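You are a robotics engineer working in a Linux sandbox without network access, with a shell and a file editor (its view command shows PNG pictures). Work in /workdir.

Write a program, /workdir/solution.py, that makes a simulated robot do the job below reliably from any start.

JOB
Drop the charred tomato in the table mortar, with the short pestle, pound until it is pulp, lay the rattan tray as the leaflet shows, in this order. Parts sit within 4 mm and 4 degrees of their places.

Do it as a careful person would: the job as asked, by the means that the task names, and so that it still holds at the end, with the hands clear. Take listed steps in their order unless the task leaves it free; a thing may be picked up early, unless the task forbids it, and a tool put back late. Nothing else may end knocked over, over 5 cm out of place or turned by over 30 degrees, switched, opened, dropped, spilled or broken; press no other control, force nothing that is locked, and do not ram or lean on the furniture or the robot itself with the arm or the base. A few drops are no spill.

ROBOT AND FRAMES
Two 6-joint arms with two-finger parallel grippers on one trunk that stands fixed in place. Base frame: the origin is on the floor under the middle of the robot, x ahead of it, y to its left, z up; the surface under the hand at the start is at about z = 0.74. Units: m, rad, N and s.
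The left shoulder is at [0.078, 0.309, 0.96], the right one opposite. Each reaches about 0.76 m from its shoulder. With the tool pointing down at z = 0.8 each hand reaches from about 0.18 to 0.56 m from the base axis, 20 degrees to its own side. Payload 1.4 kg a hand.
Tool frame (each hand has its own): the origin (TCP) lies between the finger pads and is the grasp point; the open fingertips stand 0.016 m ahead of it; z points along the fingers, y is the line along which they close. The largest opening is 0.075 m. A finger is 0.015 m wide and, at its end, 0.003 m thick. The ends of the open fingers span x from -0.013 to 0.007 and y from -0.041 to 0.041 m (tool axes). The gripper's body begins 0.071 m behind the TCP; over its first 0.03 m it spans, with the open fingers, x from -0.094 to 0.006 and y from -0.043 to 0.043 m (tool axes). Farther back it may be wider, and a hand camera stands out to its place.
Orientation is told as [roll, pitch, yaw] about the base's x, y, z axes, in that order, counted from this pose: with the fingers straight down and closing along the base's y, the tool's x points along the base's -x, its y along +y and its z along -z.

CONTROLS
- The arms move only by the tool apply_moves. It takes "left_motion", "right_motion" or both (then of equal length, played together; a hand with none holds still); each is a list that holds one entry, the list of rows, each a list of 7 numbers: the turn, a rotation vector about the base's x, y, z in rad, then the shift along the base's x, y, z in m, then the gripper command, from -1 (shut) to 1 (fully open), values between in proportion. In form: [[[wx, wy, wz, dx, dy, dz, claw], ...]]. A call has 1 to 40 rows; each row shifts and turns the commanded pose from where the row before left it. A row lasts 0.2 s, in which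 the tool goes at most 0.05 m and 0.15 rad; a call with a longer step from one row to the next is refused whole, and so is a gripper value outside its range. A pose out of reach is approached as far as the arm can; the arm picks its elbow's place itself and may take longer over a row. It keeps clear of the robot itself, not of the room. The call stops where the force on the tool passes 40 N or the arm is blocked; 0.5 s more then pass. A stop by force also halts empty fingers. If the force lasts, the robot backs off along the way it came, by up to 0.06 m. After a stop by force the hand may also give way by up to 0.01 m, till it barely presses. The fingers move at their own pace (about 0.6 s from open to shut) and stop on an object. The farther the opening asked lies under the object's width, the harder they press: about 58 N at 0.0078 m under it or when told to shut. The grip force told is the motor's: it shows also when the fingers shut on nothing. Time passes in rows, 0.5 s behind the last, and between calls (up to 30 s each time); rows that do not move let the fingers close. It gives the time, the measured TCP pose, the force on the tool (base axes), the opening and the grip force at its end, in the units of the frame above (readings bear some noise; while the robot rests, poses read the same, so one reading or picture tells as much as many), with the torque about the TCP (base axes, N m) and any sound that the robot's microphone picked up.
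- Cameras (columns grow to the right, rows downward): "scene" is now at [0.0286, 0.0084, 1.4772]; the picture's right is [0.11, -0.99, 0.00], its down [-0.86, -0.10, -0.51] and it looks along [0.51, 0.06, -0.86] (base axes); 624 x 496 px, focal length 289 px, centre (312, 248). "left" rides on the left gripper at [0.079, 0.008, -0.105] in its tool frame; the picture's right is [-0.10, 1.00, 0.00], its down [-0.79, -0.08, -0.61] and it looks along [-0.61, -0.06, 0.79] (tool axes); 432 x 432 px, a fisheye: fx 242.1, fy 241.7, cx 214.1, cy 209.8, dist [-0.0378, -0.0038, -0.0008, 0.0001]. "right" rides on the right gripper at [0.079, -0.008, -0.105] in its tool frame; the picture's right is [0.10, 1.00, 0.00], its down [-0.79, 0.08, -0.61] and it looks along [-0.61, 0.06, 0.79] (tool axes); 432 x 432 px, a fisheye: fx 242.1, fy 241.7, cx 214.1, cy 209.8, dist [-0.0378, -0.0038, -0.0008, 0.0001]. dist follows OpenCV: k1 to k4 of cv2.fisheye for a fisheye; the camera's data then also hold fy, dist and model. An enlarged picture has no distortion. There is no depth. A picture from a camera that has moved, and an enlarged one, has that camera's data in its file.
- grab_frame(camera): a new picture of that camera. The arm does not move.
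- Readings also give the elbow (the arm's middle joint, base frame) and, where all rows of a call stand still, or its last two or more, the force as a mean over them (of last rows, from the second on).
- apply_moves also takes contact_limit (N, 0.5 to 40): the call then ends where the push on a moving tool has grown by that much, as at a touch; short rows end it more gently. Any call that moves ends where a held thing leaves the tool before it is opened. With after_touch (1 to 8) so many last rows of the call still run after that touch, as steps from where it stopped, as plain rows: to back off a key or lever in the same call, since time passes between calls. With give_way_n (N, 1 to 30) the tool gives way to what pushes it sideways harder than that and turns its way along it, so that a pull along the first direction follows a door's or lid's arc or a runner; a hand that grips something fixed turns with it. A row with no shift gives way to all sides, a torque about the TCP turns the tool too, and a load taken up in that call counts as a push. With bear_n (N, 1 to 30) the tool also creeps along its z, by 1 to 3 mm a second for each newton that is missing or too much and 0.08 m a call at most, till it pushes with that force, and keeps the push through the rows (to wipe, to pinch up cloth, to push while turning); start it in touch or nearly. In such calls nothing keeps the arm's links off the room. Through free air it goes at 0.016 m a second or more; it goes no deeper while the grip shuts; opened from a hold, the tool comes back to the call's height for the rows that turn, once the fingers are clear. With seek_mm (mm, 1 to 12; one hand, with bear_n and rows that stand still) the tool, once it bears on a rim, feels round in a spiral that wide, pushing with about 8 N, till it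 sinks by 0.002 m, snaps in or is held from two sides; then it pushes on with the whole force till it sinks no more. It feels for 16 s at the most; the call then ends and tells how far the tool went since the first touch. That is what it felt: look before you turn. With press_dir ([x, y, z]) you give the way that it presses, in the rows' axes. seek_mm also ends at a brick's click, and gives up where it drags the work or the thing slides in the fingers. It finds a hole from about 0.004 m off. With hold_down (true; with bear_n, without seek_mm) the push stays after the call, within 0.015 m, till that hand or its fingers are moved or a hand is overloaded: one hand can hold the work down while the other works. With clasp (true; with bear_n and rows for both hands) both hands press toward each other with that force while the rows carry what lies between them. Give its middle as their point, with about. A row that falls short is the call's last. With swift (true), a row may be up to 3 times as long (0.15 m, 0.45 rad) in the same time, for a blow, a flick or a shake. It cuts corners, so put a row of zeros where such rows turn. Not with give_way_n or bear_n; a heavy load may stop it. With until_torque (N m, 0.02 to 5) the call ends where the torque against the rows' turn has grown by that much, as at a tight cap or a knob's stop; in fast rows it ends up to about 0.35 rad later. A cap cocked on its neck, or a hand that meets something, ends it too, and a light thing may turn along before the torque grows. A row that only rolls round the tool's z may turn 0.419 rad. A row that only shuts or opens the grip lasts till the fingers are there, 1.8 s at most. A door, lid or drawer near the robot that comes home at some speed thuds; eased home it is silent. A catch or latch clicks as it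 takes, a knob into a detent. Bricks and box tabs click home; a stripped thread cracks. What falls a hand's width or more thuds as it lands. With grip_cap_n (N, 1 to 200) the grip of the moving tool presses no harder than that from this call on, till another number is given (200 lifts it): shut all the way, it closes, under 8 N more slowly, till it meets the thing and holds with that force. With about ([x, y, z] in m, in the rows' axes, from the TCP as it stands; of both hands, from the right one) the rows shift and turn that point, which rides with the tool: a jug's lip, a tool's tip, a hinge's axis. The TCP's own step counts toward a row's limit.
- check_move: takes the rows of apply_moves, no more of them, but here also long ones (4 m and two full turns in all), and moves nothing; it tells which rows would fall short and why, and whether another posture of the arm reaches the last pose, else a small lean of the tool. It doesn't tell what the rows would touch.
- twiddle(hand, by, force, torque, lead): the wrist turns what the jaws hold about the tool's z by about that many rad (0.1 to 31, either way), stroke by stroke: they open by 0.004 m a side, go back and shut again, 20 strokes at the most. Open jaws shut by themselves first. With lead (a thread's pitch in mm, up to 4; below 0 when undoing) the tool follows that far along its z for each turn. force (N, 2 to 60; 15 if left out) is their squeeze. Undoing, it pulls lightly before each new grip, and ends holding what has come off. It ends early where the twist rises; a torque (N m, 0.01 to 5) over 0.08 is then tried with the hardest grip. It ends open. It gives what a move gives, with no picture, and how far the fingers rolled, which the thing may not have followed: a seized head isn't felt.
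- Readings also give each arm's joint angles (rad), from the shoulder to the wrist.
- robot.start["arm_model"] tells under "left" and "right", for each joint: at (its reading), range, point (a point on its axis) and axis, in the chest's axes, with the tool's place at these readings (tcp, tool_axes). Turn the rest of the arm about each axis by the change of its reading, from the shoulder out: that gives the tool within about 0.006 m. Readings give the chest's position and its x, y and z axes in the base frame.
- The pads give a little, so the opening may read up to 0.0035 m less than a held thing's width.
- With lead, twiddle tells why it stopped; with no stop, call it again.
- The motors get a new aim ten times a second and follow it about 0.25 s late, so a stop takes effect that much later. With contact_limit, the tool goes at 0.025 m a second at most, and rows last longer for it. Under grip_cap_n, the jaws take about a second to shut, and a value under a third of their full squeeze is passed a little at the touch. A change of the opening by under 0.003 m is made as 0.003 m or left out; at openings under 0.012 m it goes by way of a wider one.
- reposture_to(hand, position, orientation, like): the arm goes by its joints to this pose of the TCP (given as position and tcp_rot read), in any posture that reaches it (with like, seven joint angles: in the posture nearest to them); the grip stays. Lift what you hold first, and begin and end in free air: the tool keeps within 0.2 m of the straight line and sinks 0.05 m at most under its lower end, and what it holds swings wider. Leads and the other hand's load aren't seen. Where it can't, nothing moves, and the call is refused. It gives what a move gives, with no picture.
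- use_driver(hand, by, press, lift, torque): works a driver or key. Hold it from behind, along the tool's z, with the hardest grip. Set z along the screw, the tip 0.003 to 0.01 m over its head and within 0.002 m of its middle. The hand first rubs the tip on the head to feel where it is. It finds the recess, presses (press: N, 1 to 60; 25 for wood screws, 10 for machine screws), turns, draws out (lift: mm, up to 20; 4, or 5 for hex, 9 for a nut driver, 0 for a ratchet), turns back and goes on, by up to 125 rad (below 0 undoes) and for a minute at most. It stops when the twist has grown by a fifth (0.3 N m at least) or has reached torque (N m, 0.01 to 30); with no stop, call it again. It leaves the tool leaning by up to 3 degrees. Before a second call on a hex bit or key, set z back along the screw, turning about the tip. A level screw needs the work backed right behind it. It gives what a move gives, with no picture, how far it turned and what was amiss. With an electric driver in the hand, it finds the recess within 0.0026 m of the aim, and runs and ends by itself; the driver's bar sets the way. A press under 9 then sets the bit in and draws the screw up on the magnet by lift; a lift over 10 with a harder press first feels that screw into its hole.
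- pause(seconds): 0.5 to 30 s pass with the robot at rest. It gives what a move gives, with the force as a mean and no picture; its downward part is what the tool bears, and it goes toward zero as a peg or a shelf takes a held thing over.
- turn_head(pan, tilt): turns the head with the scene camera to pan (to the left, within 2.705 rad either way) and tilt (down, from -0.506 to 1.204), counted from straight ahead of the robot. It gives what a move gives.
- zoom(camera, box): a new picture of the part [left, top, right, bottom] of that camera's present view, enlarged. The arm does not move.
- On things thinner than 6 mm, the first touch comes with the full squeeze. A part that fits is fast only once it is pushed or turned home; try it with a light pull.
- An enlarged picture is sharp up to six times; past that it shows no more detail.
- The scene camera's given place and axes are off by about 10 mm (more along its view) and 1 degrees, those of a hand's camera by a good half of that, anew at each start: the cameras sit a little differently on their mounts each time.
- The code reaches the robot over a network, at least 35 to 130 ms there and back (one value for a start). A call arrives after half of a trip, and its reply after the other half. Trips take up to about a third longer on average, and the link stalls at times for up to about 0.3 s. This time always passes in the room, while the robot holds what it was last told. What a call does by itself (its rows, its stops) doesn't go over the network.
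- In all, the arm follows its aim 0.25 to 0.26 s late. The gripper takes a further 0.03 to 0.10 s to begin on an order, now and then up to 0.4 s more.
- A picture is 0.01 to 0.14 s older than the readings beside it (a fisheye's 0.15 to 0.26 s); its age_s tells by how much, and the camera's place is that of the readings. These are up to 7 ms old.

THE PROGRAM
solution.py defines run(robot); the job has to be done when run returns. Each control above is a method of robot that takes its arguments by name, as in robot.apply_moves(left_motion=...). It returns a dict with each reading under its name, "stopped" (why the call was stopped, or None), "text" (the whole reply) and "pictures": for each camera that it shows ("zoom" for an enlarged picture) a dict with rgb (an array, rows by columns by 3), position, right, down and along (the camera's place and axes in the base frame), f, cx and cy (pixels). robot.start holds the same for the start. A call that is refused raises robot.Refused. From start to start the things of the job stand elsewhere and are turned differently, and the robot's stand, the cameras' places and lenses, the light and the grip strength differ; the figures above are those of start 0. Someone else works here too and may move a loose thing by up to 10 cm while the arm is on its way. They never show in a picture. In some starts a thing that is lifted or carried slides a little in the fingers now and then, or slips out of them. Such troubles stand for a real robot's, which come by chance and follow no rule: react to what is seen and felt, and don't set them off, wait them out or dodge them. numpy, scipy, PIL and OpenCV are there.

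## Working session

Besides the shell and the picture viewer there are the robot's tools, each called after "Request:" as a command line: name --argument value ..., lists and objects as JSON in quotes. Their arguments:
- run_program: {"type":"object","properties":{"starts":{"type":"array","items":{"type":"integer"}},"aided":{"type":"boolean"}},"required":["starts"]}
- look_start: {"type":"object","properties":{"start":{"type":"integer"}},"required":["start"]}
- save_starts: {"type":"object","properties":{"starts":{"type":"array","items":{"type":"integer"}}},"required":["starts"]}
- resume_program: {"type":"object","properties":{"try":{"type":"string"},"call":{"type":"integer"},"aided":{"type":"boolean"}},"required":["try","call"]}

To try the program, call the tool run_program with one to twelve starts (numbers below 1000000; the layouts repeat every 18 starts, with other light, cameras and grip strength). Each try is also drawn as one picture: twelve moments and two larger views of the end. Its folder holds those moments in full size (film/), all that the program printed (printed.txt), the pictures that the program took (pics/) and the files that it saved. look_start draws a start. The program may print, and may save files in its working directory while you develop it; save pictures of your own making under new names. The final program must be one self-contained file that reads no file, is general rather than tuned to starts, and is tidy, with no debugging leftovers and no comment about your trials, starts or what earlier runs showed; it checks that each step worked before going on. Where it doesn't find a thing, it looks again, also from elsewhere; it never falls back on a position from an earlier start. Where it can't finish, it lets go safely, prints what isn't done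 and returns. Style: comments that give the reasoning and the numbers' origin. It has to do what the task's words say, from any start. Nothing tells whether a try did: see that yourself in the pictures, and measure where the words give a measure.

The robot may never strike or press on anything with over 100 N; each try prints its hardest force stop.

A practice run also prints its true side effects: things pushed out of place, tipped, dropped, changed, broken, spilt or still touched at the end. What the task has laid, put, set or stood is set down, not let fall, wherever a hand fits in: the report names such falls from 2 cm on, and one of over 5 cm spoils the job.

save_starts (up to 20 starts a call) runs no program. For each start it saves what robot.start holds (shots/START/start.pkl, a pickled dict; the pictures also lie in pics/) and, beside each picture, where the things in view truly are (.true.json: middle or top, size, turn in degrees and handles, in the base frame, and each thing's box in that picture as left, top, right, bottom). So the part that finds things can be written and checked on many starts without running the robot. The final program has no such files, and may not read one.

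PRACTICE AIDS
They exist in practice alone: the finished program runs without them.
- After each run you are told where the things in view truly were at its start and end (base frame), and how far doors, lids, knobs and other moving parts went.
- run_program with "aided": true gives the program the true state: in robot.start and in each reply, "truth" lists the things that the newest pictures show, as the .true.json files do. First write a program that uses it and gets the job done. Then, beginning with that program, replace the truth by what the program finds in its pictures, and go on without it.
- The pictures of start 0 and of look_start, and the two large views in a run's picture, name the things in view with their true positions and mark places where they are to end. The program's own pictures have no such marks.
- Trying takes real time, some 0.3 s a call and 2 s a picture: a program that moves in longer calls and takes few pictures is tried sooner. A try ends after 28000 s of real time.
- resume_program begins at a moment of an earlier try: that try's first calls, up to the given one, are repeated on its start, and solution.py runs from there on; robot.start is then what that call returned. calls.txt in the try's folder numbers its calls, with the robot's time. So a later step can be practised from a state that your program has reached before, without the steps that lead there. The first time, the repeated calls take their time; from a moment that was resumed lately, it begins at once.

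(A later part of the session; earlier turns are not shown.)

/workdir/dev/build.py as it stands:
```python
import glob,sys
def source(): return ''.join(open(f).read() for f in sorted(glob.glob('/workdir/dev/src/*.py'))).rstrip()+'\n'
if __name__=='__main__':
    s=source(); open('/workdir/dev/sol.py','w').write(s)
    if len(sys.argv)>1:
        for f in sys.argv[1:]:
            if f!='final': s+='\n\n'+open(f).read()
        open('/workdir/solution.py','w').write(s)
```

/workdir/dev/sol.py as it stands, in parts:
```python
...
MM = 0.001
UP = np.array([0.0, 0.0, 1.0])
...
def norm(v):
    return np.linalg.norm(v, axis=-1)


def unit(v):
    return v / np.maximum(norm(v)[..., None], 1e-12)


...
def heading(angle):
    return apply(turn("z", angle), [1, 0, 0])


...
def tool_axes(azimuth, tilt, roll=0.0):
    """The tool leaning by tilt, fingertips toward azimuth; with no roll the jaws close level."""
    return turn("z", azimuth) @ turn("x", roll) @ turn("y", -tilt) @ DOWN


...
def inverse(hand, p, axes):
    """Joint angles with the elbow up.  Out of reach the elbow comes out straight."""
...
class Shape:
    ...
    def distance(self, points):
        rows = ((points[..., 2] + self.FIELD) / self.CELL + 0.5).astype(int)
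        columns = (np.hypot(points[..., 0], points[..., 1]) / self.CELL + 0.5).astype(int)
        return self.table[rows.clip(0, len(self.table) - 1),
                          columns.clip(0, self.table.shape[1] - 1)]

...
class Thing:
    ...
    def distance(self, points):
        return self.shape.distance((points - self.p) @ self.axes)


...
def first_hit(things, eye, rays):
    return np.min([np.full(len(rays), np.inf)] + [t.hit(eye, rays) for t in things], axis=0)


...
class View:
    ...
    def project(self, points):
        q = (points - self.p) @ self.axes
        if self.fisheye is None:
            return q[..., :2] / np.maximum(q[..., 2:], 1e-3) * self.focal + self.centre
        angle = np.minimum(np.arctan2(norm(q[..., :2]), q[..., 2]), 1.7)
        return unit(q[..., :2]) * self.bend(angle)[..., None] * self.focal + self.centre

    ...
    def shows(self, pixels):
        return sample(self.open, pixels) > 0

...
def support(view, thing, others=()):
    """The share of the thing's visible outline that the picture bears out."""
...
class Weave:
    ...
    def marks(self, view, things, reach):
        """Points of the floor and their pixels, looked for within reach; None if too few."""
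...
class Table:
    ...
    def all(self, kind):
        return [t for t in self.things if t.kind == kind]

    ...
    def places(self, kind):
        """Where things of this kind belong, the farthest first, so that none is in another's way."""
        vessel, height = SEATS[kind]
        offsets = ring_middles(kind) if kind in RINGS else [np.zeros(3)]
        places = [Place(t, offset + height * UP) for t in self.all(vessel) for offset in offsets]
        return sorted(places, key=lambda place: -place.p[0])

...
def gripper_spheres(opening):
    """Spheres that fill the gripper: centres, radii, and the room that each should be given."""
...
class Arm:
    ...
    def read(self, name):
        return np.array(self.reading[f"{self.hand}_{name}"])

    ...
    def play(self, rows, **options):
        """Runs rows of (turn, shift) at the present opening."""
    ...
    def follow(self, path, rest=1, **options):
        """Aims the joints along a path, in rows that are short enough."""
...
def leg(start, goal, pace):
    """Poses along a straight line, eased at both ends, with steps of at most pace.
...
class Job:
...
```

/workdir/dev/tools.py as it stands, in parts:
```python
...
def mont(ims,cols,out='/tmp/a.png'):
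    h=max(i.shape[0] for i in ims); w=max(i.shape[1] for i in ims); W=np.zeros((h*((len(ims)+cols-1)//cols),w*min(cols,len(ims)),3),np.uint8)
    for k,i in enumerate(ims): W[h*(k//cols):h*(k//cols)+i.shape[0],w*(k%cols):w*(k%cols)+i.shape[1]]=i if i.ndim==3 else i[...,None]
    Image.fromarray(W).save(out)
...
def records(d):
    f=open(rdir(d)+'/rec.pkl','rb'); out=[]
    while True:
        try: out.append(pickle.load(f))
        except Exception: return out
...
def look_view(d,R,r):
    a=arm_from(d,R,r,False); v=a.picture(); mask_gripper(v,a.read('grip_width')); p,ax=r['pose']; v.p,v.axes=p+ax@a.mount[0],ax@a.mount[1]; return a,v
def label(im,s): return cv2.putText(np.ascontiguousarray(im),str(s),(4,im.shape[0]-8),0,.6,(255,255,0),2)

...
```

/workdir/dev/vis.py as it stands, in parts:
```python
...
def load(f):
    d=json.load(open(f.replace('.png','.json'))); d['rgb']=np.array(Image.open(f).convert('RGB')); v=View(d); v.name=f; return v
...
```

View /tmp/a.png

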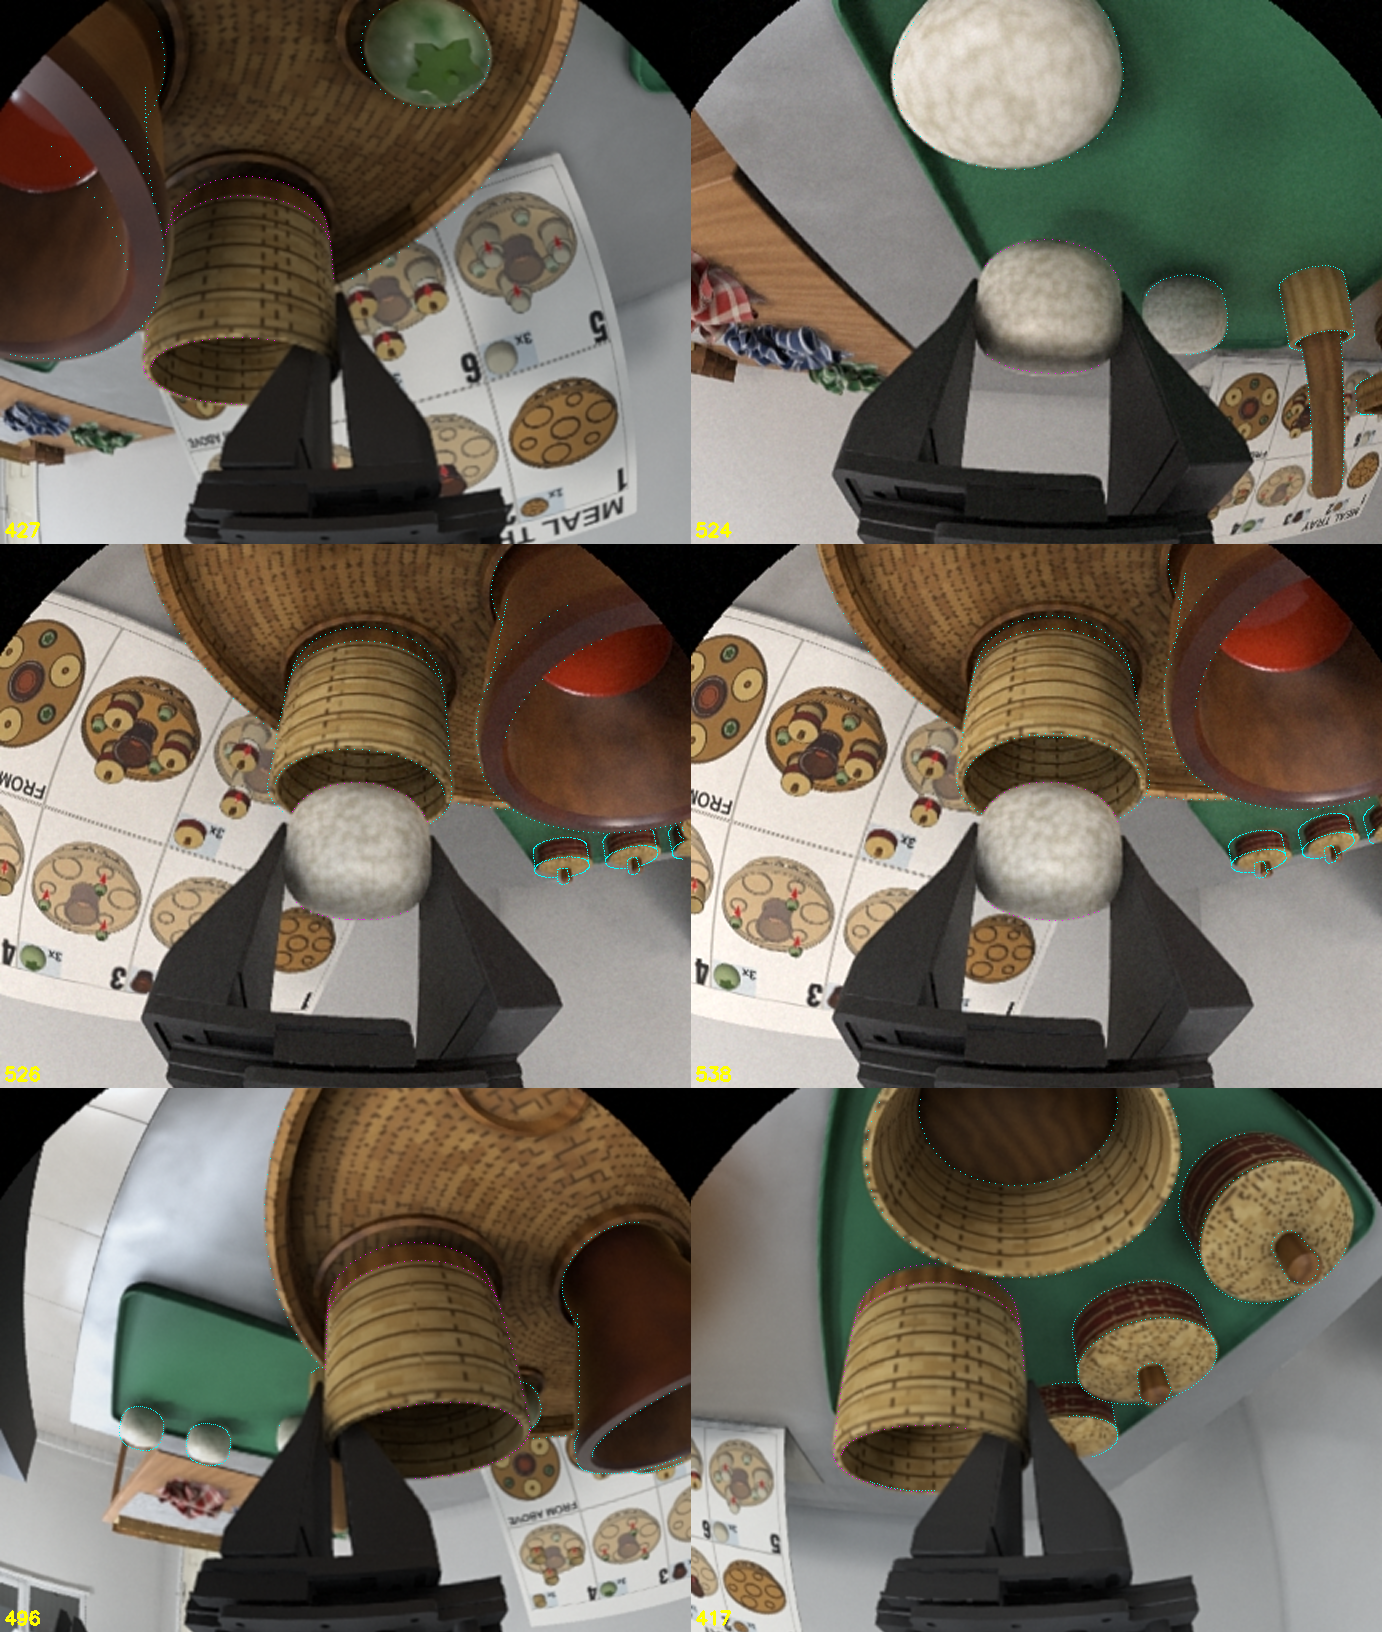

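```bash
cd /workdir/dev; cat > /tmp/q.py <<'E'
import sys; sys.path.insert(0,'/workdir/dev')
from tools import *
d='008_start3'; R=records(d)
for r in R:
    if r['kind']=='look' and r['n'] in (419,423,427,526,529,538):
        a,v=look_view(d,R,r); m=a.table.all('mortar')[0]; c,rad,_=gripper_spheres(.05); p,ax=r['pose']
        mk=a.table.weave.marks(v,a.table.things,3*MM)
        print(r['n'],'cam-mortar',(v.p-m.p)*1e3,m.distance(v.p)*1e3,((m.distance(p+c@ax.T)-rad)*1e3)[-5:],a.mount[0]*1e3,None if mk is None else len(mk[0]),a.read('ft_force'),[(t.kind[:3],round(support(v,t,a.table.things),2)) for t in a.table.things if support(v,t,a.table.things)>0])
    if r['kind']=='call' and 525<=r['n']<=541 and r['name']=='apply_moves':
        o=r['reply']; print('   ',r['n'],np.sum(r['args']['right_motion'][0],0)[:6]*1e3,o['right_position'],o['right_tcp_rot'],o['right_ft_force'],o['right_grip_width'],o['right_grip_force'])
E
python /tmp/q.py | sed 's/np.float64//g'
```

```text
419 cam-mortar [  8.92  92.86 134.01] 63.861267 [71.4  52.87 79.42 69.33 34.73] [  83.57   11.98 -112.36] None [-0.1 -0.2 -1.2] [('mor', (0.15)), ('bas', (0.82)), ('aub', (1.0))]
423 cam-mortar [  4.64  92.88 125.75] 57.18453 [66.27 51.   78.44 60.84 28.25] [  83.57   11.98 -112.36] None [ 0.4 -0.4 -0.1] [('tra', (0.59)), ('mor', (0.3)), ('bas', (0.89)), ('aub', (0.36))]
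427 cam-mortar [  7.4   90.59 126.23] 55.97832 [68.08 51.49 78.44 60.54 27.14] [  83.57   11.98 -112.36] None [-5.9  3.1 -1.4] [('tra', (0.55)), ('mor', (0.45)), ('bas', (0.9)), ('aub', (0.48))]
    525 [ 23.31 -18.87 791.53 138.94 420.2  106.86] [0.5161, 0.0755, 0.9107] [0.052, -0.631, 0.665] [0.5, 0.5, -0.3] 0.0512 6.2
526 cam-mortar [  16.18 -103.21  144.06] 78.46431 [60.52 48.24 79.13 81.19 54.66] [  76.08  -12.35 -106.39] None [ 0.5  0.5 -0.3] [('tra', (1.0)), ('mor', (0.7)), ('bas', (0.62)), ('bas', (0.27)), ('lid', (0.07)), ('lid', (0.27)), ('lid', (0.41)), ('ric', (0.96))]
    527 [21.88 26.46 -4.77  5.54  5.33 -1.27] [0.5208, 0.0824, 0.9145] [0.089, -0.635, 0.646] [4.7, 3.9, 0.3] 0.0512 5.8
    528 [-2.16  5.53 -4.39  0.6  -1.66 -5.26] [0.5212, 0.0811, 0.9082] [0.093, -0.625, 0.635] [-7.6, -6.0, -3.4] 0.0512 6.5
529 cam-mortar [ 21.27 -97.39 142.  ] 73.85501 [60.91 48.54 78.73 80.41 49.75] [  76.08  -12.35 -106.39] None [-7.6 -6.  -3.4] [('tra', (0.93)), ('mor', (0.43)), ('bas', (0.34)), ('bas', (0.06)), ('lid', (0.07)), ('lid', (0.14)), ('lid', (0.14)), ('ric', (0.96))]
    530 [ -5.77  12.88 -16.38   2.11  -2.8   -0.57] [0.5239, 0.0785, 0.9087] [0.097, -0.618, 0.621] [-1.9, -0.5, -0.7] 0.0512 6.5
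    531 [ -4.94   9.29 -10.5   -0.56  -0.24  -1.05] [0.5234, 0.0773, 0.9076] [0.1, -0.605, 0.615] [-7.3, -6.2, -3.0] 0.0512 6.3
    532 [-1.91  3.54 -8.29  0.03  1.04  0.1 ] [0.5229, 0.0788, 0.9076] [0.103, -0.604, 0.599] [-0.7, -0.6, -0.4] 0.0512 6.0
    533 [-2.9   2.74 -1.13  0.57 -0.45  0.09] [0.5241, 0.0793, 0.9071] [0.101, -0.601, 0.6] [-3.1, -2.4, -2.0] 0.0512 6.2
    534 [-1.29  2.03 -1.04 -0.64 -0.96  0.6 ] [0.5231, 0.078, 0.9043] [0.101, -0.592, 0.598] [0.8, -0.4, -1.5] 0.0512 6.2
    535 [ 1.44 -1.46  0.01  0.42  0.46  3.42] [0.5239, 0.0794, 0.9109] [0.103, -0.599, 0.597] [-2.9, -1.8, -1.2] 0.0512 5.6
    536 [-1.37  0.78 -0.1  -0.43 -1.11 -3.19] [0.5234, 0.0783, 0.9026] [0.103, -0.588, 0.595] [0.7, 1.1, -1.7] 0.0512 6.4
    537 [ 1.98 -3.51  0.97  0.15  0.15  5.15] [0.5234, 0.0781, 0.9109] [0.103, -0.593, 0.595] [-0.9, -1.2, -1.0] 0.0512 5.9
538 cam-mortar [ 22.07 -94.98 147.47] 77.03173 [62.39 49.62 78.83 80.01 52.82] [  76.08  -12.35 -106.39] None [-0.9 -1.2 -1. ] [('tra', (1.0)), ('mor', (0.68)), ('bas', (0.56)), ('lid', (0.02)), ('lid', (0.23)), ('lid', (0.24)), ('ric', (0.94))]
    539 [-22.24  -6.64  22.62  -1.26   0.29 -24.35] [0.5215, 0.0769, 0.883] [0.084, -0.576, 0.625] [2.5, 0.8, -0.5] 0.0512 6.0
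    540 [0. 0. 0. 0. 0. 0.] [0.5224, 0.0765, 0.8831] [0.082, -0.579, 0.63] [2.0, 1.4, -1.0] 0.0558 0.1
    541 [-0.2   0.18 -0.   -9.3  -7.98 54.78] [0.5119, 0.068, 0.9325] [0.078, -0.569, 0.632] [-1.3, -0.4, -2.3] 0.0558 0.0
```

```bash
cd /workdir/dev; cat > /tmp/q.py <<'E'
import sys; sys.path.insert(0,'/workdir/dev')
from tools import *
circ=heading(np.linspace(0,2*np.pi,60)); out=[]
D={'basket':(41,45,6),'aubergine':(22,26,6),'mortar':(39.5,43.5,6)}
for d in ('008_start0','008_start3'):
  R=records(d)
  for r in R:
    if r['kind']=='look' and r['n']<(225 if d[-1]=='0' else 168):
        a,v=look_view(d,R,r); T=a.table
        if norm(v.p-T.tray.p)>.3: continue
        mk=T.weave.marks(v,T.things,3*MM)
        if mk is None or len(mk[0])<30: continue
        for kind in D:
            for k,pl in enumerate(T.places(kind)):
                P=pl.p+D[kind][1]*MM*circ; px=v.project(P); vis=(v.shows(px)&(first_hit(T.things[1:],v.p,unit(P-v.p))>norm(P-v.p))).mean()
                if vis>.8 or kind=='mortar': out.append((kind,norm(pl.p-v.p),d,r['n'],v,pl.p,k))
ims=[]
for kind in D:
    seen=set()
    for _,dist,d,n,v,p,k in sorted([o for o in out if o[0]==kind],key=lambda o:o[1]):
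        if (d,k,n//30) in seen or len(seen)>2: continue
        seen.add((d,k,n//30)); ri,ro,h=np.array(D[kind])*MM; px=v.project(p+ro*circ); c=(px.max(0)+px.min(0))/2; s=440/np.ptp(px,axis=0).max()
        M=np.float32([[s,0,250-s*c[0]],[0,s,190-s*c[1]]]); im=cv2.warpAffine((v.rgb*1.6).clip(0,255).astype(np.uint8),M,(500,380),flags=cv2.INTER_CUBIC)
        for rr,hh,col in((ri,0,(0,0,255)),(ro,0,(0,255,255)),(ri,h,(255,255,255)),(ro,h,(0,255,0))):
            for u in (v.project(p+rr*circ+hh*UP)-c)*s+[250,190]: cv2.circle(im,(int(u[0]),int(u[1])),1,col,-1)
        ims.append(label(im,f'{kind} {n}'))
mont(ims,3)
E
python /tmp/q.py
```

```text
(no output)
```

View /tmp/a.png

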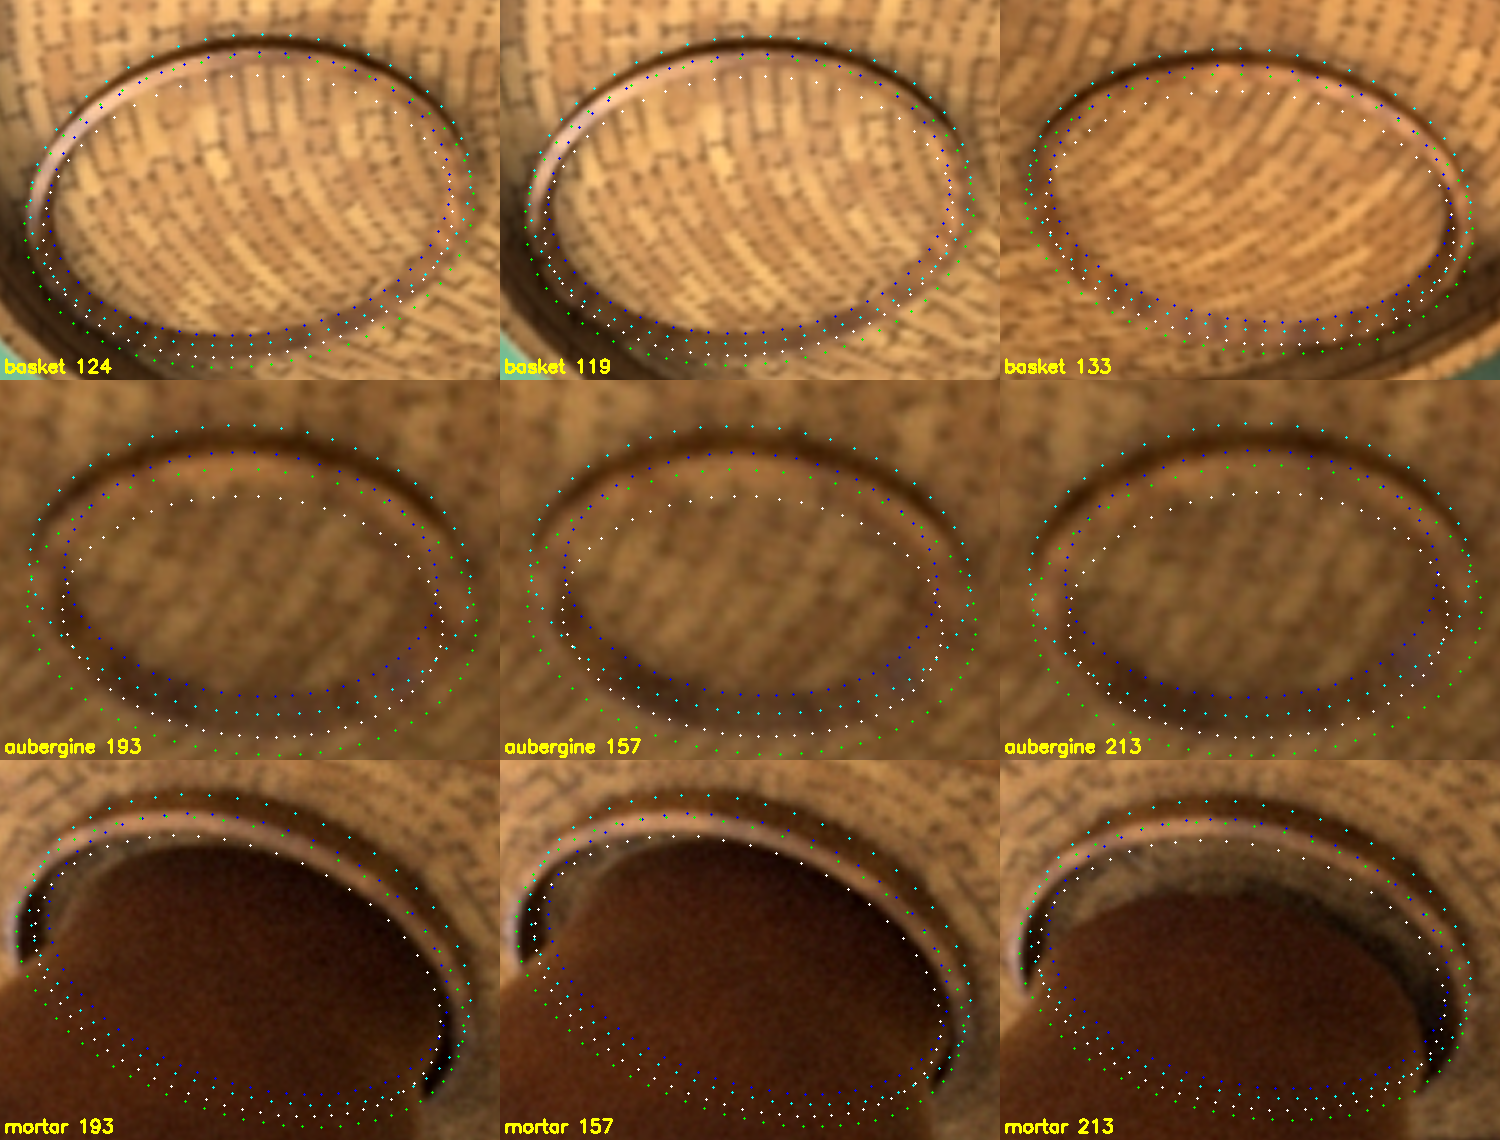

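```bash
cd /workdir/dev; cat > x3.py <<'E'
def experiment(robot):
    j = Job(robot); rng = np.random.default_rng(0); a = j.arms[1]; out = []
    for name, p, ax in (('near', [0.38, -0.2, 0.95], tool_axes(0.3, 0.35)), ('far', [0.52, 0.075, 0.93], tool_axes(0.66, 0.7))):
        a.follow(inverse('right', *leg(a.aim, (np.array(p), ax), 0.04)), rest=3)
        for mode in ('r0', 'r1', 'r4', 'slow'):
            home = a.aim[0]
            for k in range(24):
                d = home + rng.normal(size=3) * (0.0008 if k < 12 else 0.002) - a.aim[0]; p0 = a.read('position'); row = np.r_[0, 0, 0, d]
                a.play([row / 4] * 4 + [np.zeros(6)] if mode == 'slow' else [row] + [np.zeros(6)] * int(mode[1]))
                p1 = a.read('position'); p2 = p1
                if k % 4 == 0: a.reading = robot.pause(seconds=1); p2 = a.read('position')
                out.append((name, mode, d, p0, p1, p2, a.aim[0]))
        for k in range(4):
            a.play([np.r_[0, 0, 0, 0, 0, 0.04], np.zeros(6)])
            for i in range(10):
                d = np.array([0, 0, -0.004]); p0 = a.read('position'); row = np.r_[0, 0, 0, d]
                a.play([row / 3] * 3 + [np.zeros(6)] if k % 2 else [row, np.zeros(6)]); p1 = a.read('position'); out.append((name, 'down%d' % (k % 2), d, p0, p1, p1, a.aim[0]))
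    pickle.dump(out, open('nudge.pkl', 'wb'))
E
python build.py wrap.py x3.py
```

```text
(no output)
```

Request:
run_program --starts '[3,0]'

```text
start 3: the program ran to its end; ended at 418 s after 330 calls; force stops 0; side effects: none; picture: runs/009_start3/film.png
truly, at the start (base frame, m): charred tomato middle [0.456, -0.244, 0.761], turned -63.0 degrees; table mortar middle [0.311, -0.217, 0.786], turned -83.0 degrees; short pestle middle [0.435, -0.163, 0.815], turned -83.0 degrees; rattan tray middle [0.413, 0.092, 0.783], turned -93.0 degrees; rice basket middle [0.307, 0.434, 0.779], turned -96.0 degrees; sticky rice ball middle [0.299, -0.355, 0.767], turned -83.0 degrees; basket lid middle [0.32, 0.554, 0.771], turned -96.0 degrees; round aubergine middle [0.55, -0.322, 0.762], turned -83.0 degrees; rice basket middle [0.419, 0.422, 0.779], turned -96.0 degrees; sticky rice ball middle [0.383, -0.344, 0.767], turned -83.0 degrees; basket lid middle [0.432, 0.541, 0.771], turned -96.0 degrees; round aubergine middle [0.54, -0.248, 0.762], turned -83.0 degrees; rice basket middle [0.53, 0.41, 0.779], turned -96.0 degrees; sticky rice ball middle [0.468, -0.333, 0.767], turned -83.0 degrees; basket lid middle [0.543, 0.529, 0.771], turned -96.0 degrees; round aubergine middle [0.531, -0.173, 0.762], turned -83.0 degrees
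truly, at the end (base frame, m): charred tomato middle [0.456, -0.244, 0.761], turned -63.0 degrees; table mortar middle [0.311, -0.217, 0.786], turned -83.0 degrees; short pestle middle [0.435, -0.163, 0.815], turned -83.0 degrees; rattan tray middle [0.413, 0.092, 0.783], turned -93.0 degrees; rice basket middle [0.307, 0.434, 0.779], turned -96.0 degrees; basket lid middle [0.32, 0.554, 0.771], turned -96.0 degrees; round aubergine middle [0.55, -0.322, 0.762], turned -83.0 degrees; rice basket middle [0.419, 0.422, 0.779], turned -96.0 degrees; sticky rice ball middle [0.383, -0.344, 0.767], turned -83.0 degrees; basket lid middle [0.432, 0.541, 0.771], turned -96.0 degrees; round aubergine middle [0.54, -0.248, 0.762], turned -83.0 degrees; rice basket middle [0.53, 0.41, 0.779], turned -96.0 degrees; sticky rice ball middle [0.468, -0.333, 0.767], turned -83.0 degrees; basket lid middle [0.543, 0.529, 0.771], turned -96.0 degrees; round aubergine middle [0.531, -0.173, 0.762], turned -83.0 degrees; meal leaflet middle [0.724, 0.059, 0.873], turned -90.0 degrees

start 0: the program ran to its end; ended at 427 s after 330 calls; force stops 0; side effects: none; picture: runs/009_start0/film.png
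truly, at the start (base frame, m): charred tomato middle [0.548, -0.279, 0.761], turned -68.0 degrees; table mortar middle [0.406, -0.24, 0.786], turned -88.0 degrees; short pestle middle [0.535, -0.197, 0.815], turned -88.0 degrees; rattan tray middle [0.537, 0.037, 0.783], turned -91.0 degrees; rice basket middle [0.402, 0.325, 0.779], turned -91.0 degrees; sticky rice ball middle [0.381, -0.376, 0.767], turned -88.0 degrees; basket lid middle [0.404, 0.445, 0.771], turned -91.0 degrees; round aubergine middle [0.634, -0.367, 0.762], turned -88.0 degrees; rice basket middle [0.514, 0.324, 0.779], turned -91.0 degrees; sticky rice ball middle [0.466, -0.373, 0.767], turned -88.0 degrees; basket lid middle [0.516, 0.444, 0.771], turned -91.0 degrees; round aubergine middle [0.631, -0.292, 0.762], turned -88.0 degrees; rice basket middle [0.626, 0.322, 0.779], turned -91.0 degrees; sticky rice ball middle [0.551, -0.37, 0.767], turned -88.0 degrees; basket lid middle [0.628, 0.442, 0.771], turned -91.0 degrees; round aubergine middle [0.629, -0.217, 0.762], turned -88.0 degrees
truly, at the end (base frame, m): charred tomato middle [0.548, -0.279, 0.761], turned -68.0 degrees; table mortar middle [0.406, -0.24, 0.786], turned -88.0 degrees; short pestle middle [0.535, -0.197, 0.815], turned -88.0 degrees; rattan tray middle [0.537, 0.037, 0.783], turned -91.0 degrees; rice basket middle [0.402, 0.325, 0.779], turned -91.0 degrees; sticky rice ball middle [0.381, -0.376, 0.767], turned -88.0 degrees; basket lid middle [0.404, 0.445, 0.771], turned -91.0 degrees; round aubergine middle [0.634, -0.367, 0.762], turned -88.0 degrees; rice basket middle [0.514, 0.324, 0.779], turned -91.0 degrees; basket lid middle [0.516, 0.444, 0.771], turned -91.0 degrees; round aubergine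 middle [0.631, -0.292, 0.762], turned -88.0 degrees; rice basket middle [0.626, 0.322, 0.779], turned -91.0 degrees; sticky rice ball middle [0.551, -0.37, 0.767], turned -88.0 degrees; basket lid middle [0.628, 0.442, 0.771], turned -91.0 degrees; meal leaflet middle [0.846, -0.021, 0.873], turned -89.0 degrees; basket tray middle [0.515, 0.384, 0.747], turned -91.0 degrees
```

```bash
cd /workdir/dev; cat > /tmp/q.py <<'E'
import pickle,numpy as np
np.set_printoptions(precision=1,suppress=True,linewidth=220)
for s in (3,0):
    O=pickle.load(open(f'/workdir/runs/009_start{s}/nudge.pkl','rb'))
    for name in ('near','far'):
        for mode in ('r0','r1','r4','slow','down0','down1'):
            d,p0,p1,p2,aim=[np.array([o[i] for o in O if o[:2]==(name,mode)])*1e3 for i in range(2,7)]
            if mode[0]!='d': print(s,name,mode,'small',(p1-aim)[:12].std(0),'big',(p1-aim)[12:].std(0),'gain',((p1-p0)*d).sum(0)/(d*d).sum(0),'creep',abs(p2-p1)[::4].mean(0),'mean',(p1-aim).mean(0))
            else: print(s,name,mode,'x',(p1-aim)[:10,0],'z',(p1-aim)[:10,2])
E
python /tmp/q.py
```

```text
3 near r0 small [0.7 0.6 0.6] big [1.1 0.7 1.4] gain [0.6 0.7 0.2] creep [0.1 0.1 0. ] mean [-0.3 -0.6 -0.8]
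3 near r1 small [0.6 0.5 0.7] big [0.6 0.7 1.3] gain [0.8 0.6 0.7] creep [0. 0. 0.] mean [-0.  -0.8 -0.8]
3 near r4 small [0.6 0.3 1. ] big [0.8 0.8 1.3] gain [0.4 0.7 0.3] creep [0.  0.  0.1] mean [-0.   0.2  0.2]
3 near slow small [0.9 0.7 0.6] big [0.8 1.1 0.9] gain [0.6 0.7 0.8] creep [0.  0.1 0. ] mean [ 0.1 -0.1  0.1]
3 near down0 x [0.8 0.6 0.5 0.3 0.5 0.5 0.6 1.4 0.8 0.4] z [0.9 0.9 0.4 1.1 1.  1.5 1.3 2.5 2.4 2.7]
3 near down1 x [0.4 0.4 1.3 0.1 1.  0.8 0.5 0.8 1.  0.2] z [0.6 1.1 2.8 1.2 1.7 2.6 2.7 3.8 5.  3.4]
3 far r0 small [0.7 0.5 2.6] big [0.5 0.7 3.7] gain [ 0.9  0.8 -0.2] creep [0.1 0.1 0.2] mean [ 1.  -1.   4.1]
3 far r1 small [0.8 0.4 2.7] big [1.1 1.2 2.8] gain [ 0.6  0.6 -0. ] creep [0.  0.  0.1] mean [ 0.7 -0.8  3.3]
3 far r4 small [0.7 0.6 2.9] big [1.3 0.9 4.3] gain [1.1 0.8 0.6] creep [0.1 0.  0.1] mean [ 0.7 -1.5  1.6]
3 far slow small [0.6 0.5 2. ] big [0.5 0.5 2.5] gain [0.8 0.7 0.3] creep [0. 0. 0.] mean [-0.  -0.4  3.5]
3 far down0 x [-0.4 -0.5 -0.7 -0.7 -1.4 -0.3 -0.6 -0.9 -2.  -0.9] z [ 1.6  2.1 -2.3 -2.3 -1.3 -0.6 -1.4 -1.6 -0.4  0.5]
3 far down1 x [-0.2 -0.7 -0.6 -0.4 -0.7 -0.5 -0.6 -0.7 -0.7 -0.8] z [ 5.2  1.8  1.7  1.  -0.3  1.5  0.4  1.3  1.6  1.5]
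0 near r0 small [0.8 0.4 0.7] big [0.8 1.  1.5] gain [0.6 0.6 0.2] creep [0.1 0.3 0.2] mean [-0.  -0.1 -0.9]
0 near r1 small [0.7 0.5 1.1] big [0.5 0.7 1. ] gain [0.8 0.6 0.7] creep [0. 0. 0.] mean [ 0.3 -0.4 -0.5]
0 near r4 small [0.7 0.5 1. ] big [1.2 0.8 0.9] gain [0.3 0.7 0.4] creep [0. 0. 0.] mean [-0.2 -0.1 -0.3]
0 near slow small [0.7 0.7 0.8] big [1.  0.7 0.9] gain [0.6 0.7 0.6] creep [0.  0.  0.1] mean [-0.1 -0.1 -0.1]
0 near down0 x [1.3 0.9 0.8 1.  1.3 0.5 0.3 0.6 0.2 0.9] z [2.9 2.3 2.1 1.9 3.1 1.9 1.8 1.9 2.6 3. ]
0 near down1 x [ 0.1  0.7  0.7  0.8  0.5  1.1  1.1 -0.1  0.7  0.9] z [1.5 1.5 1.8 2.1 2.7 2.3 2.6 1.7 3.6 4.4]
0 far r0 small [0.5 0.7 1.5] big [0.5 0.6 3.2] gain [ 0.8  0.7 -0.3] creep [0.1 0.2 0.2] mean [ 1.  -1.3  3.4]
0 far r1 small [0.4 0.5 1.1] big [1.  1.1 2.6] gain [0.5 0.6 0.1] creep [0.  0.  0.1] mean [ 0.6 -0.6  2.2]
0 far r4 small [0.5 0.6 1.3] big [0.8 1.1 3.7] gain [1.  0.7 0.5] creep [0. 0. 0.] mean [ 0.7 -0.7  2.6]
0 far slow small [0.4 0.3 1.6] big [0.4 0.5 2.4] gain [0.9 0.6 0.1] creep [0.  0.1 0.1] mean [-0.1 -0.2  2.3]
0 far down0 x [-0.5 -0.7 -1.1  0.  -0.3 -0.7 -0.5 -0.2 -0.9  0. ] z [ 4.2  1.5  1.1  1.9  1.  -1.  -0.2  1.6  1.3  3. ]
0 far down1 x [-0.9 -0.9 -0.7  0.1 -0.6 -0.4 -0.4  0.1 -0.8 -0.6] z [ 6.4  3.7  2.6  2.6 -0.3  0.7  2.8  2.   1.   1. ]
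```

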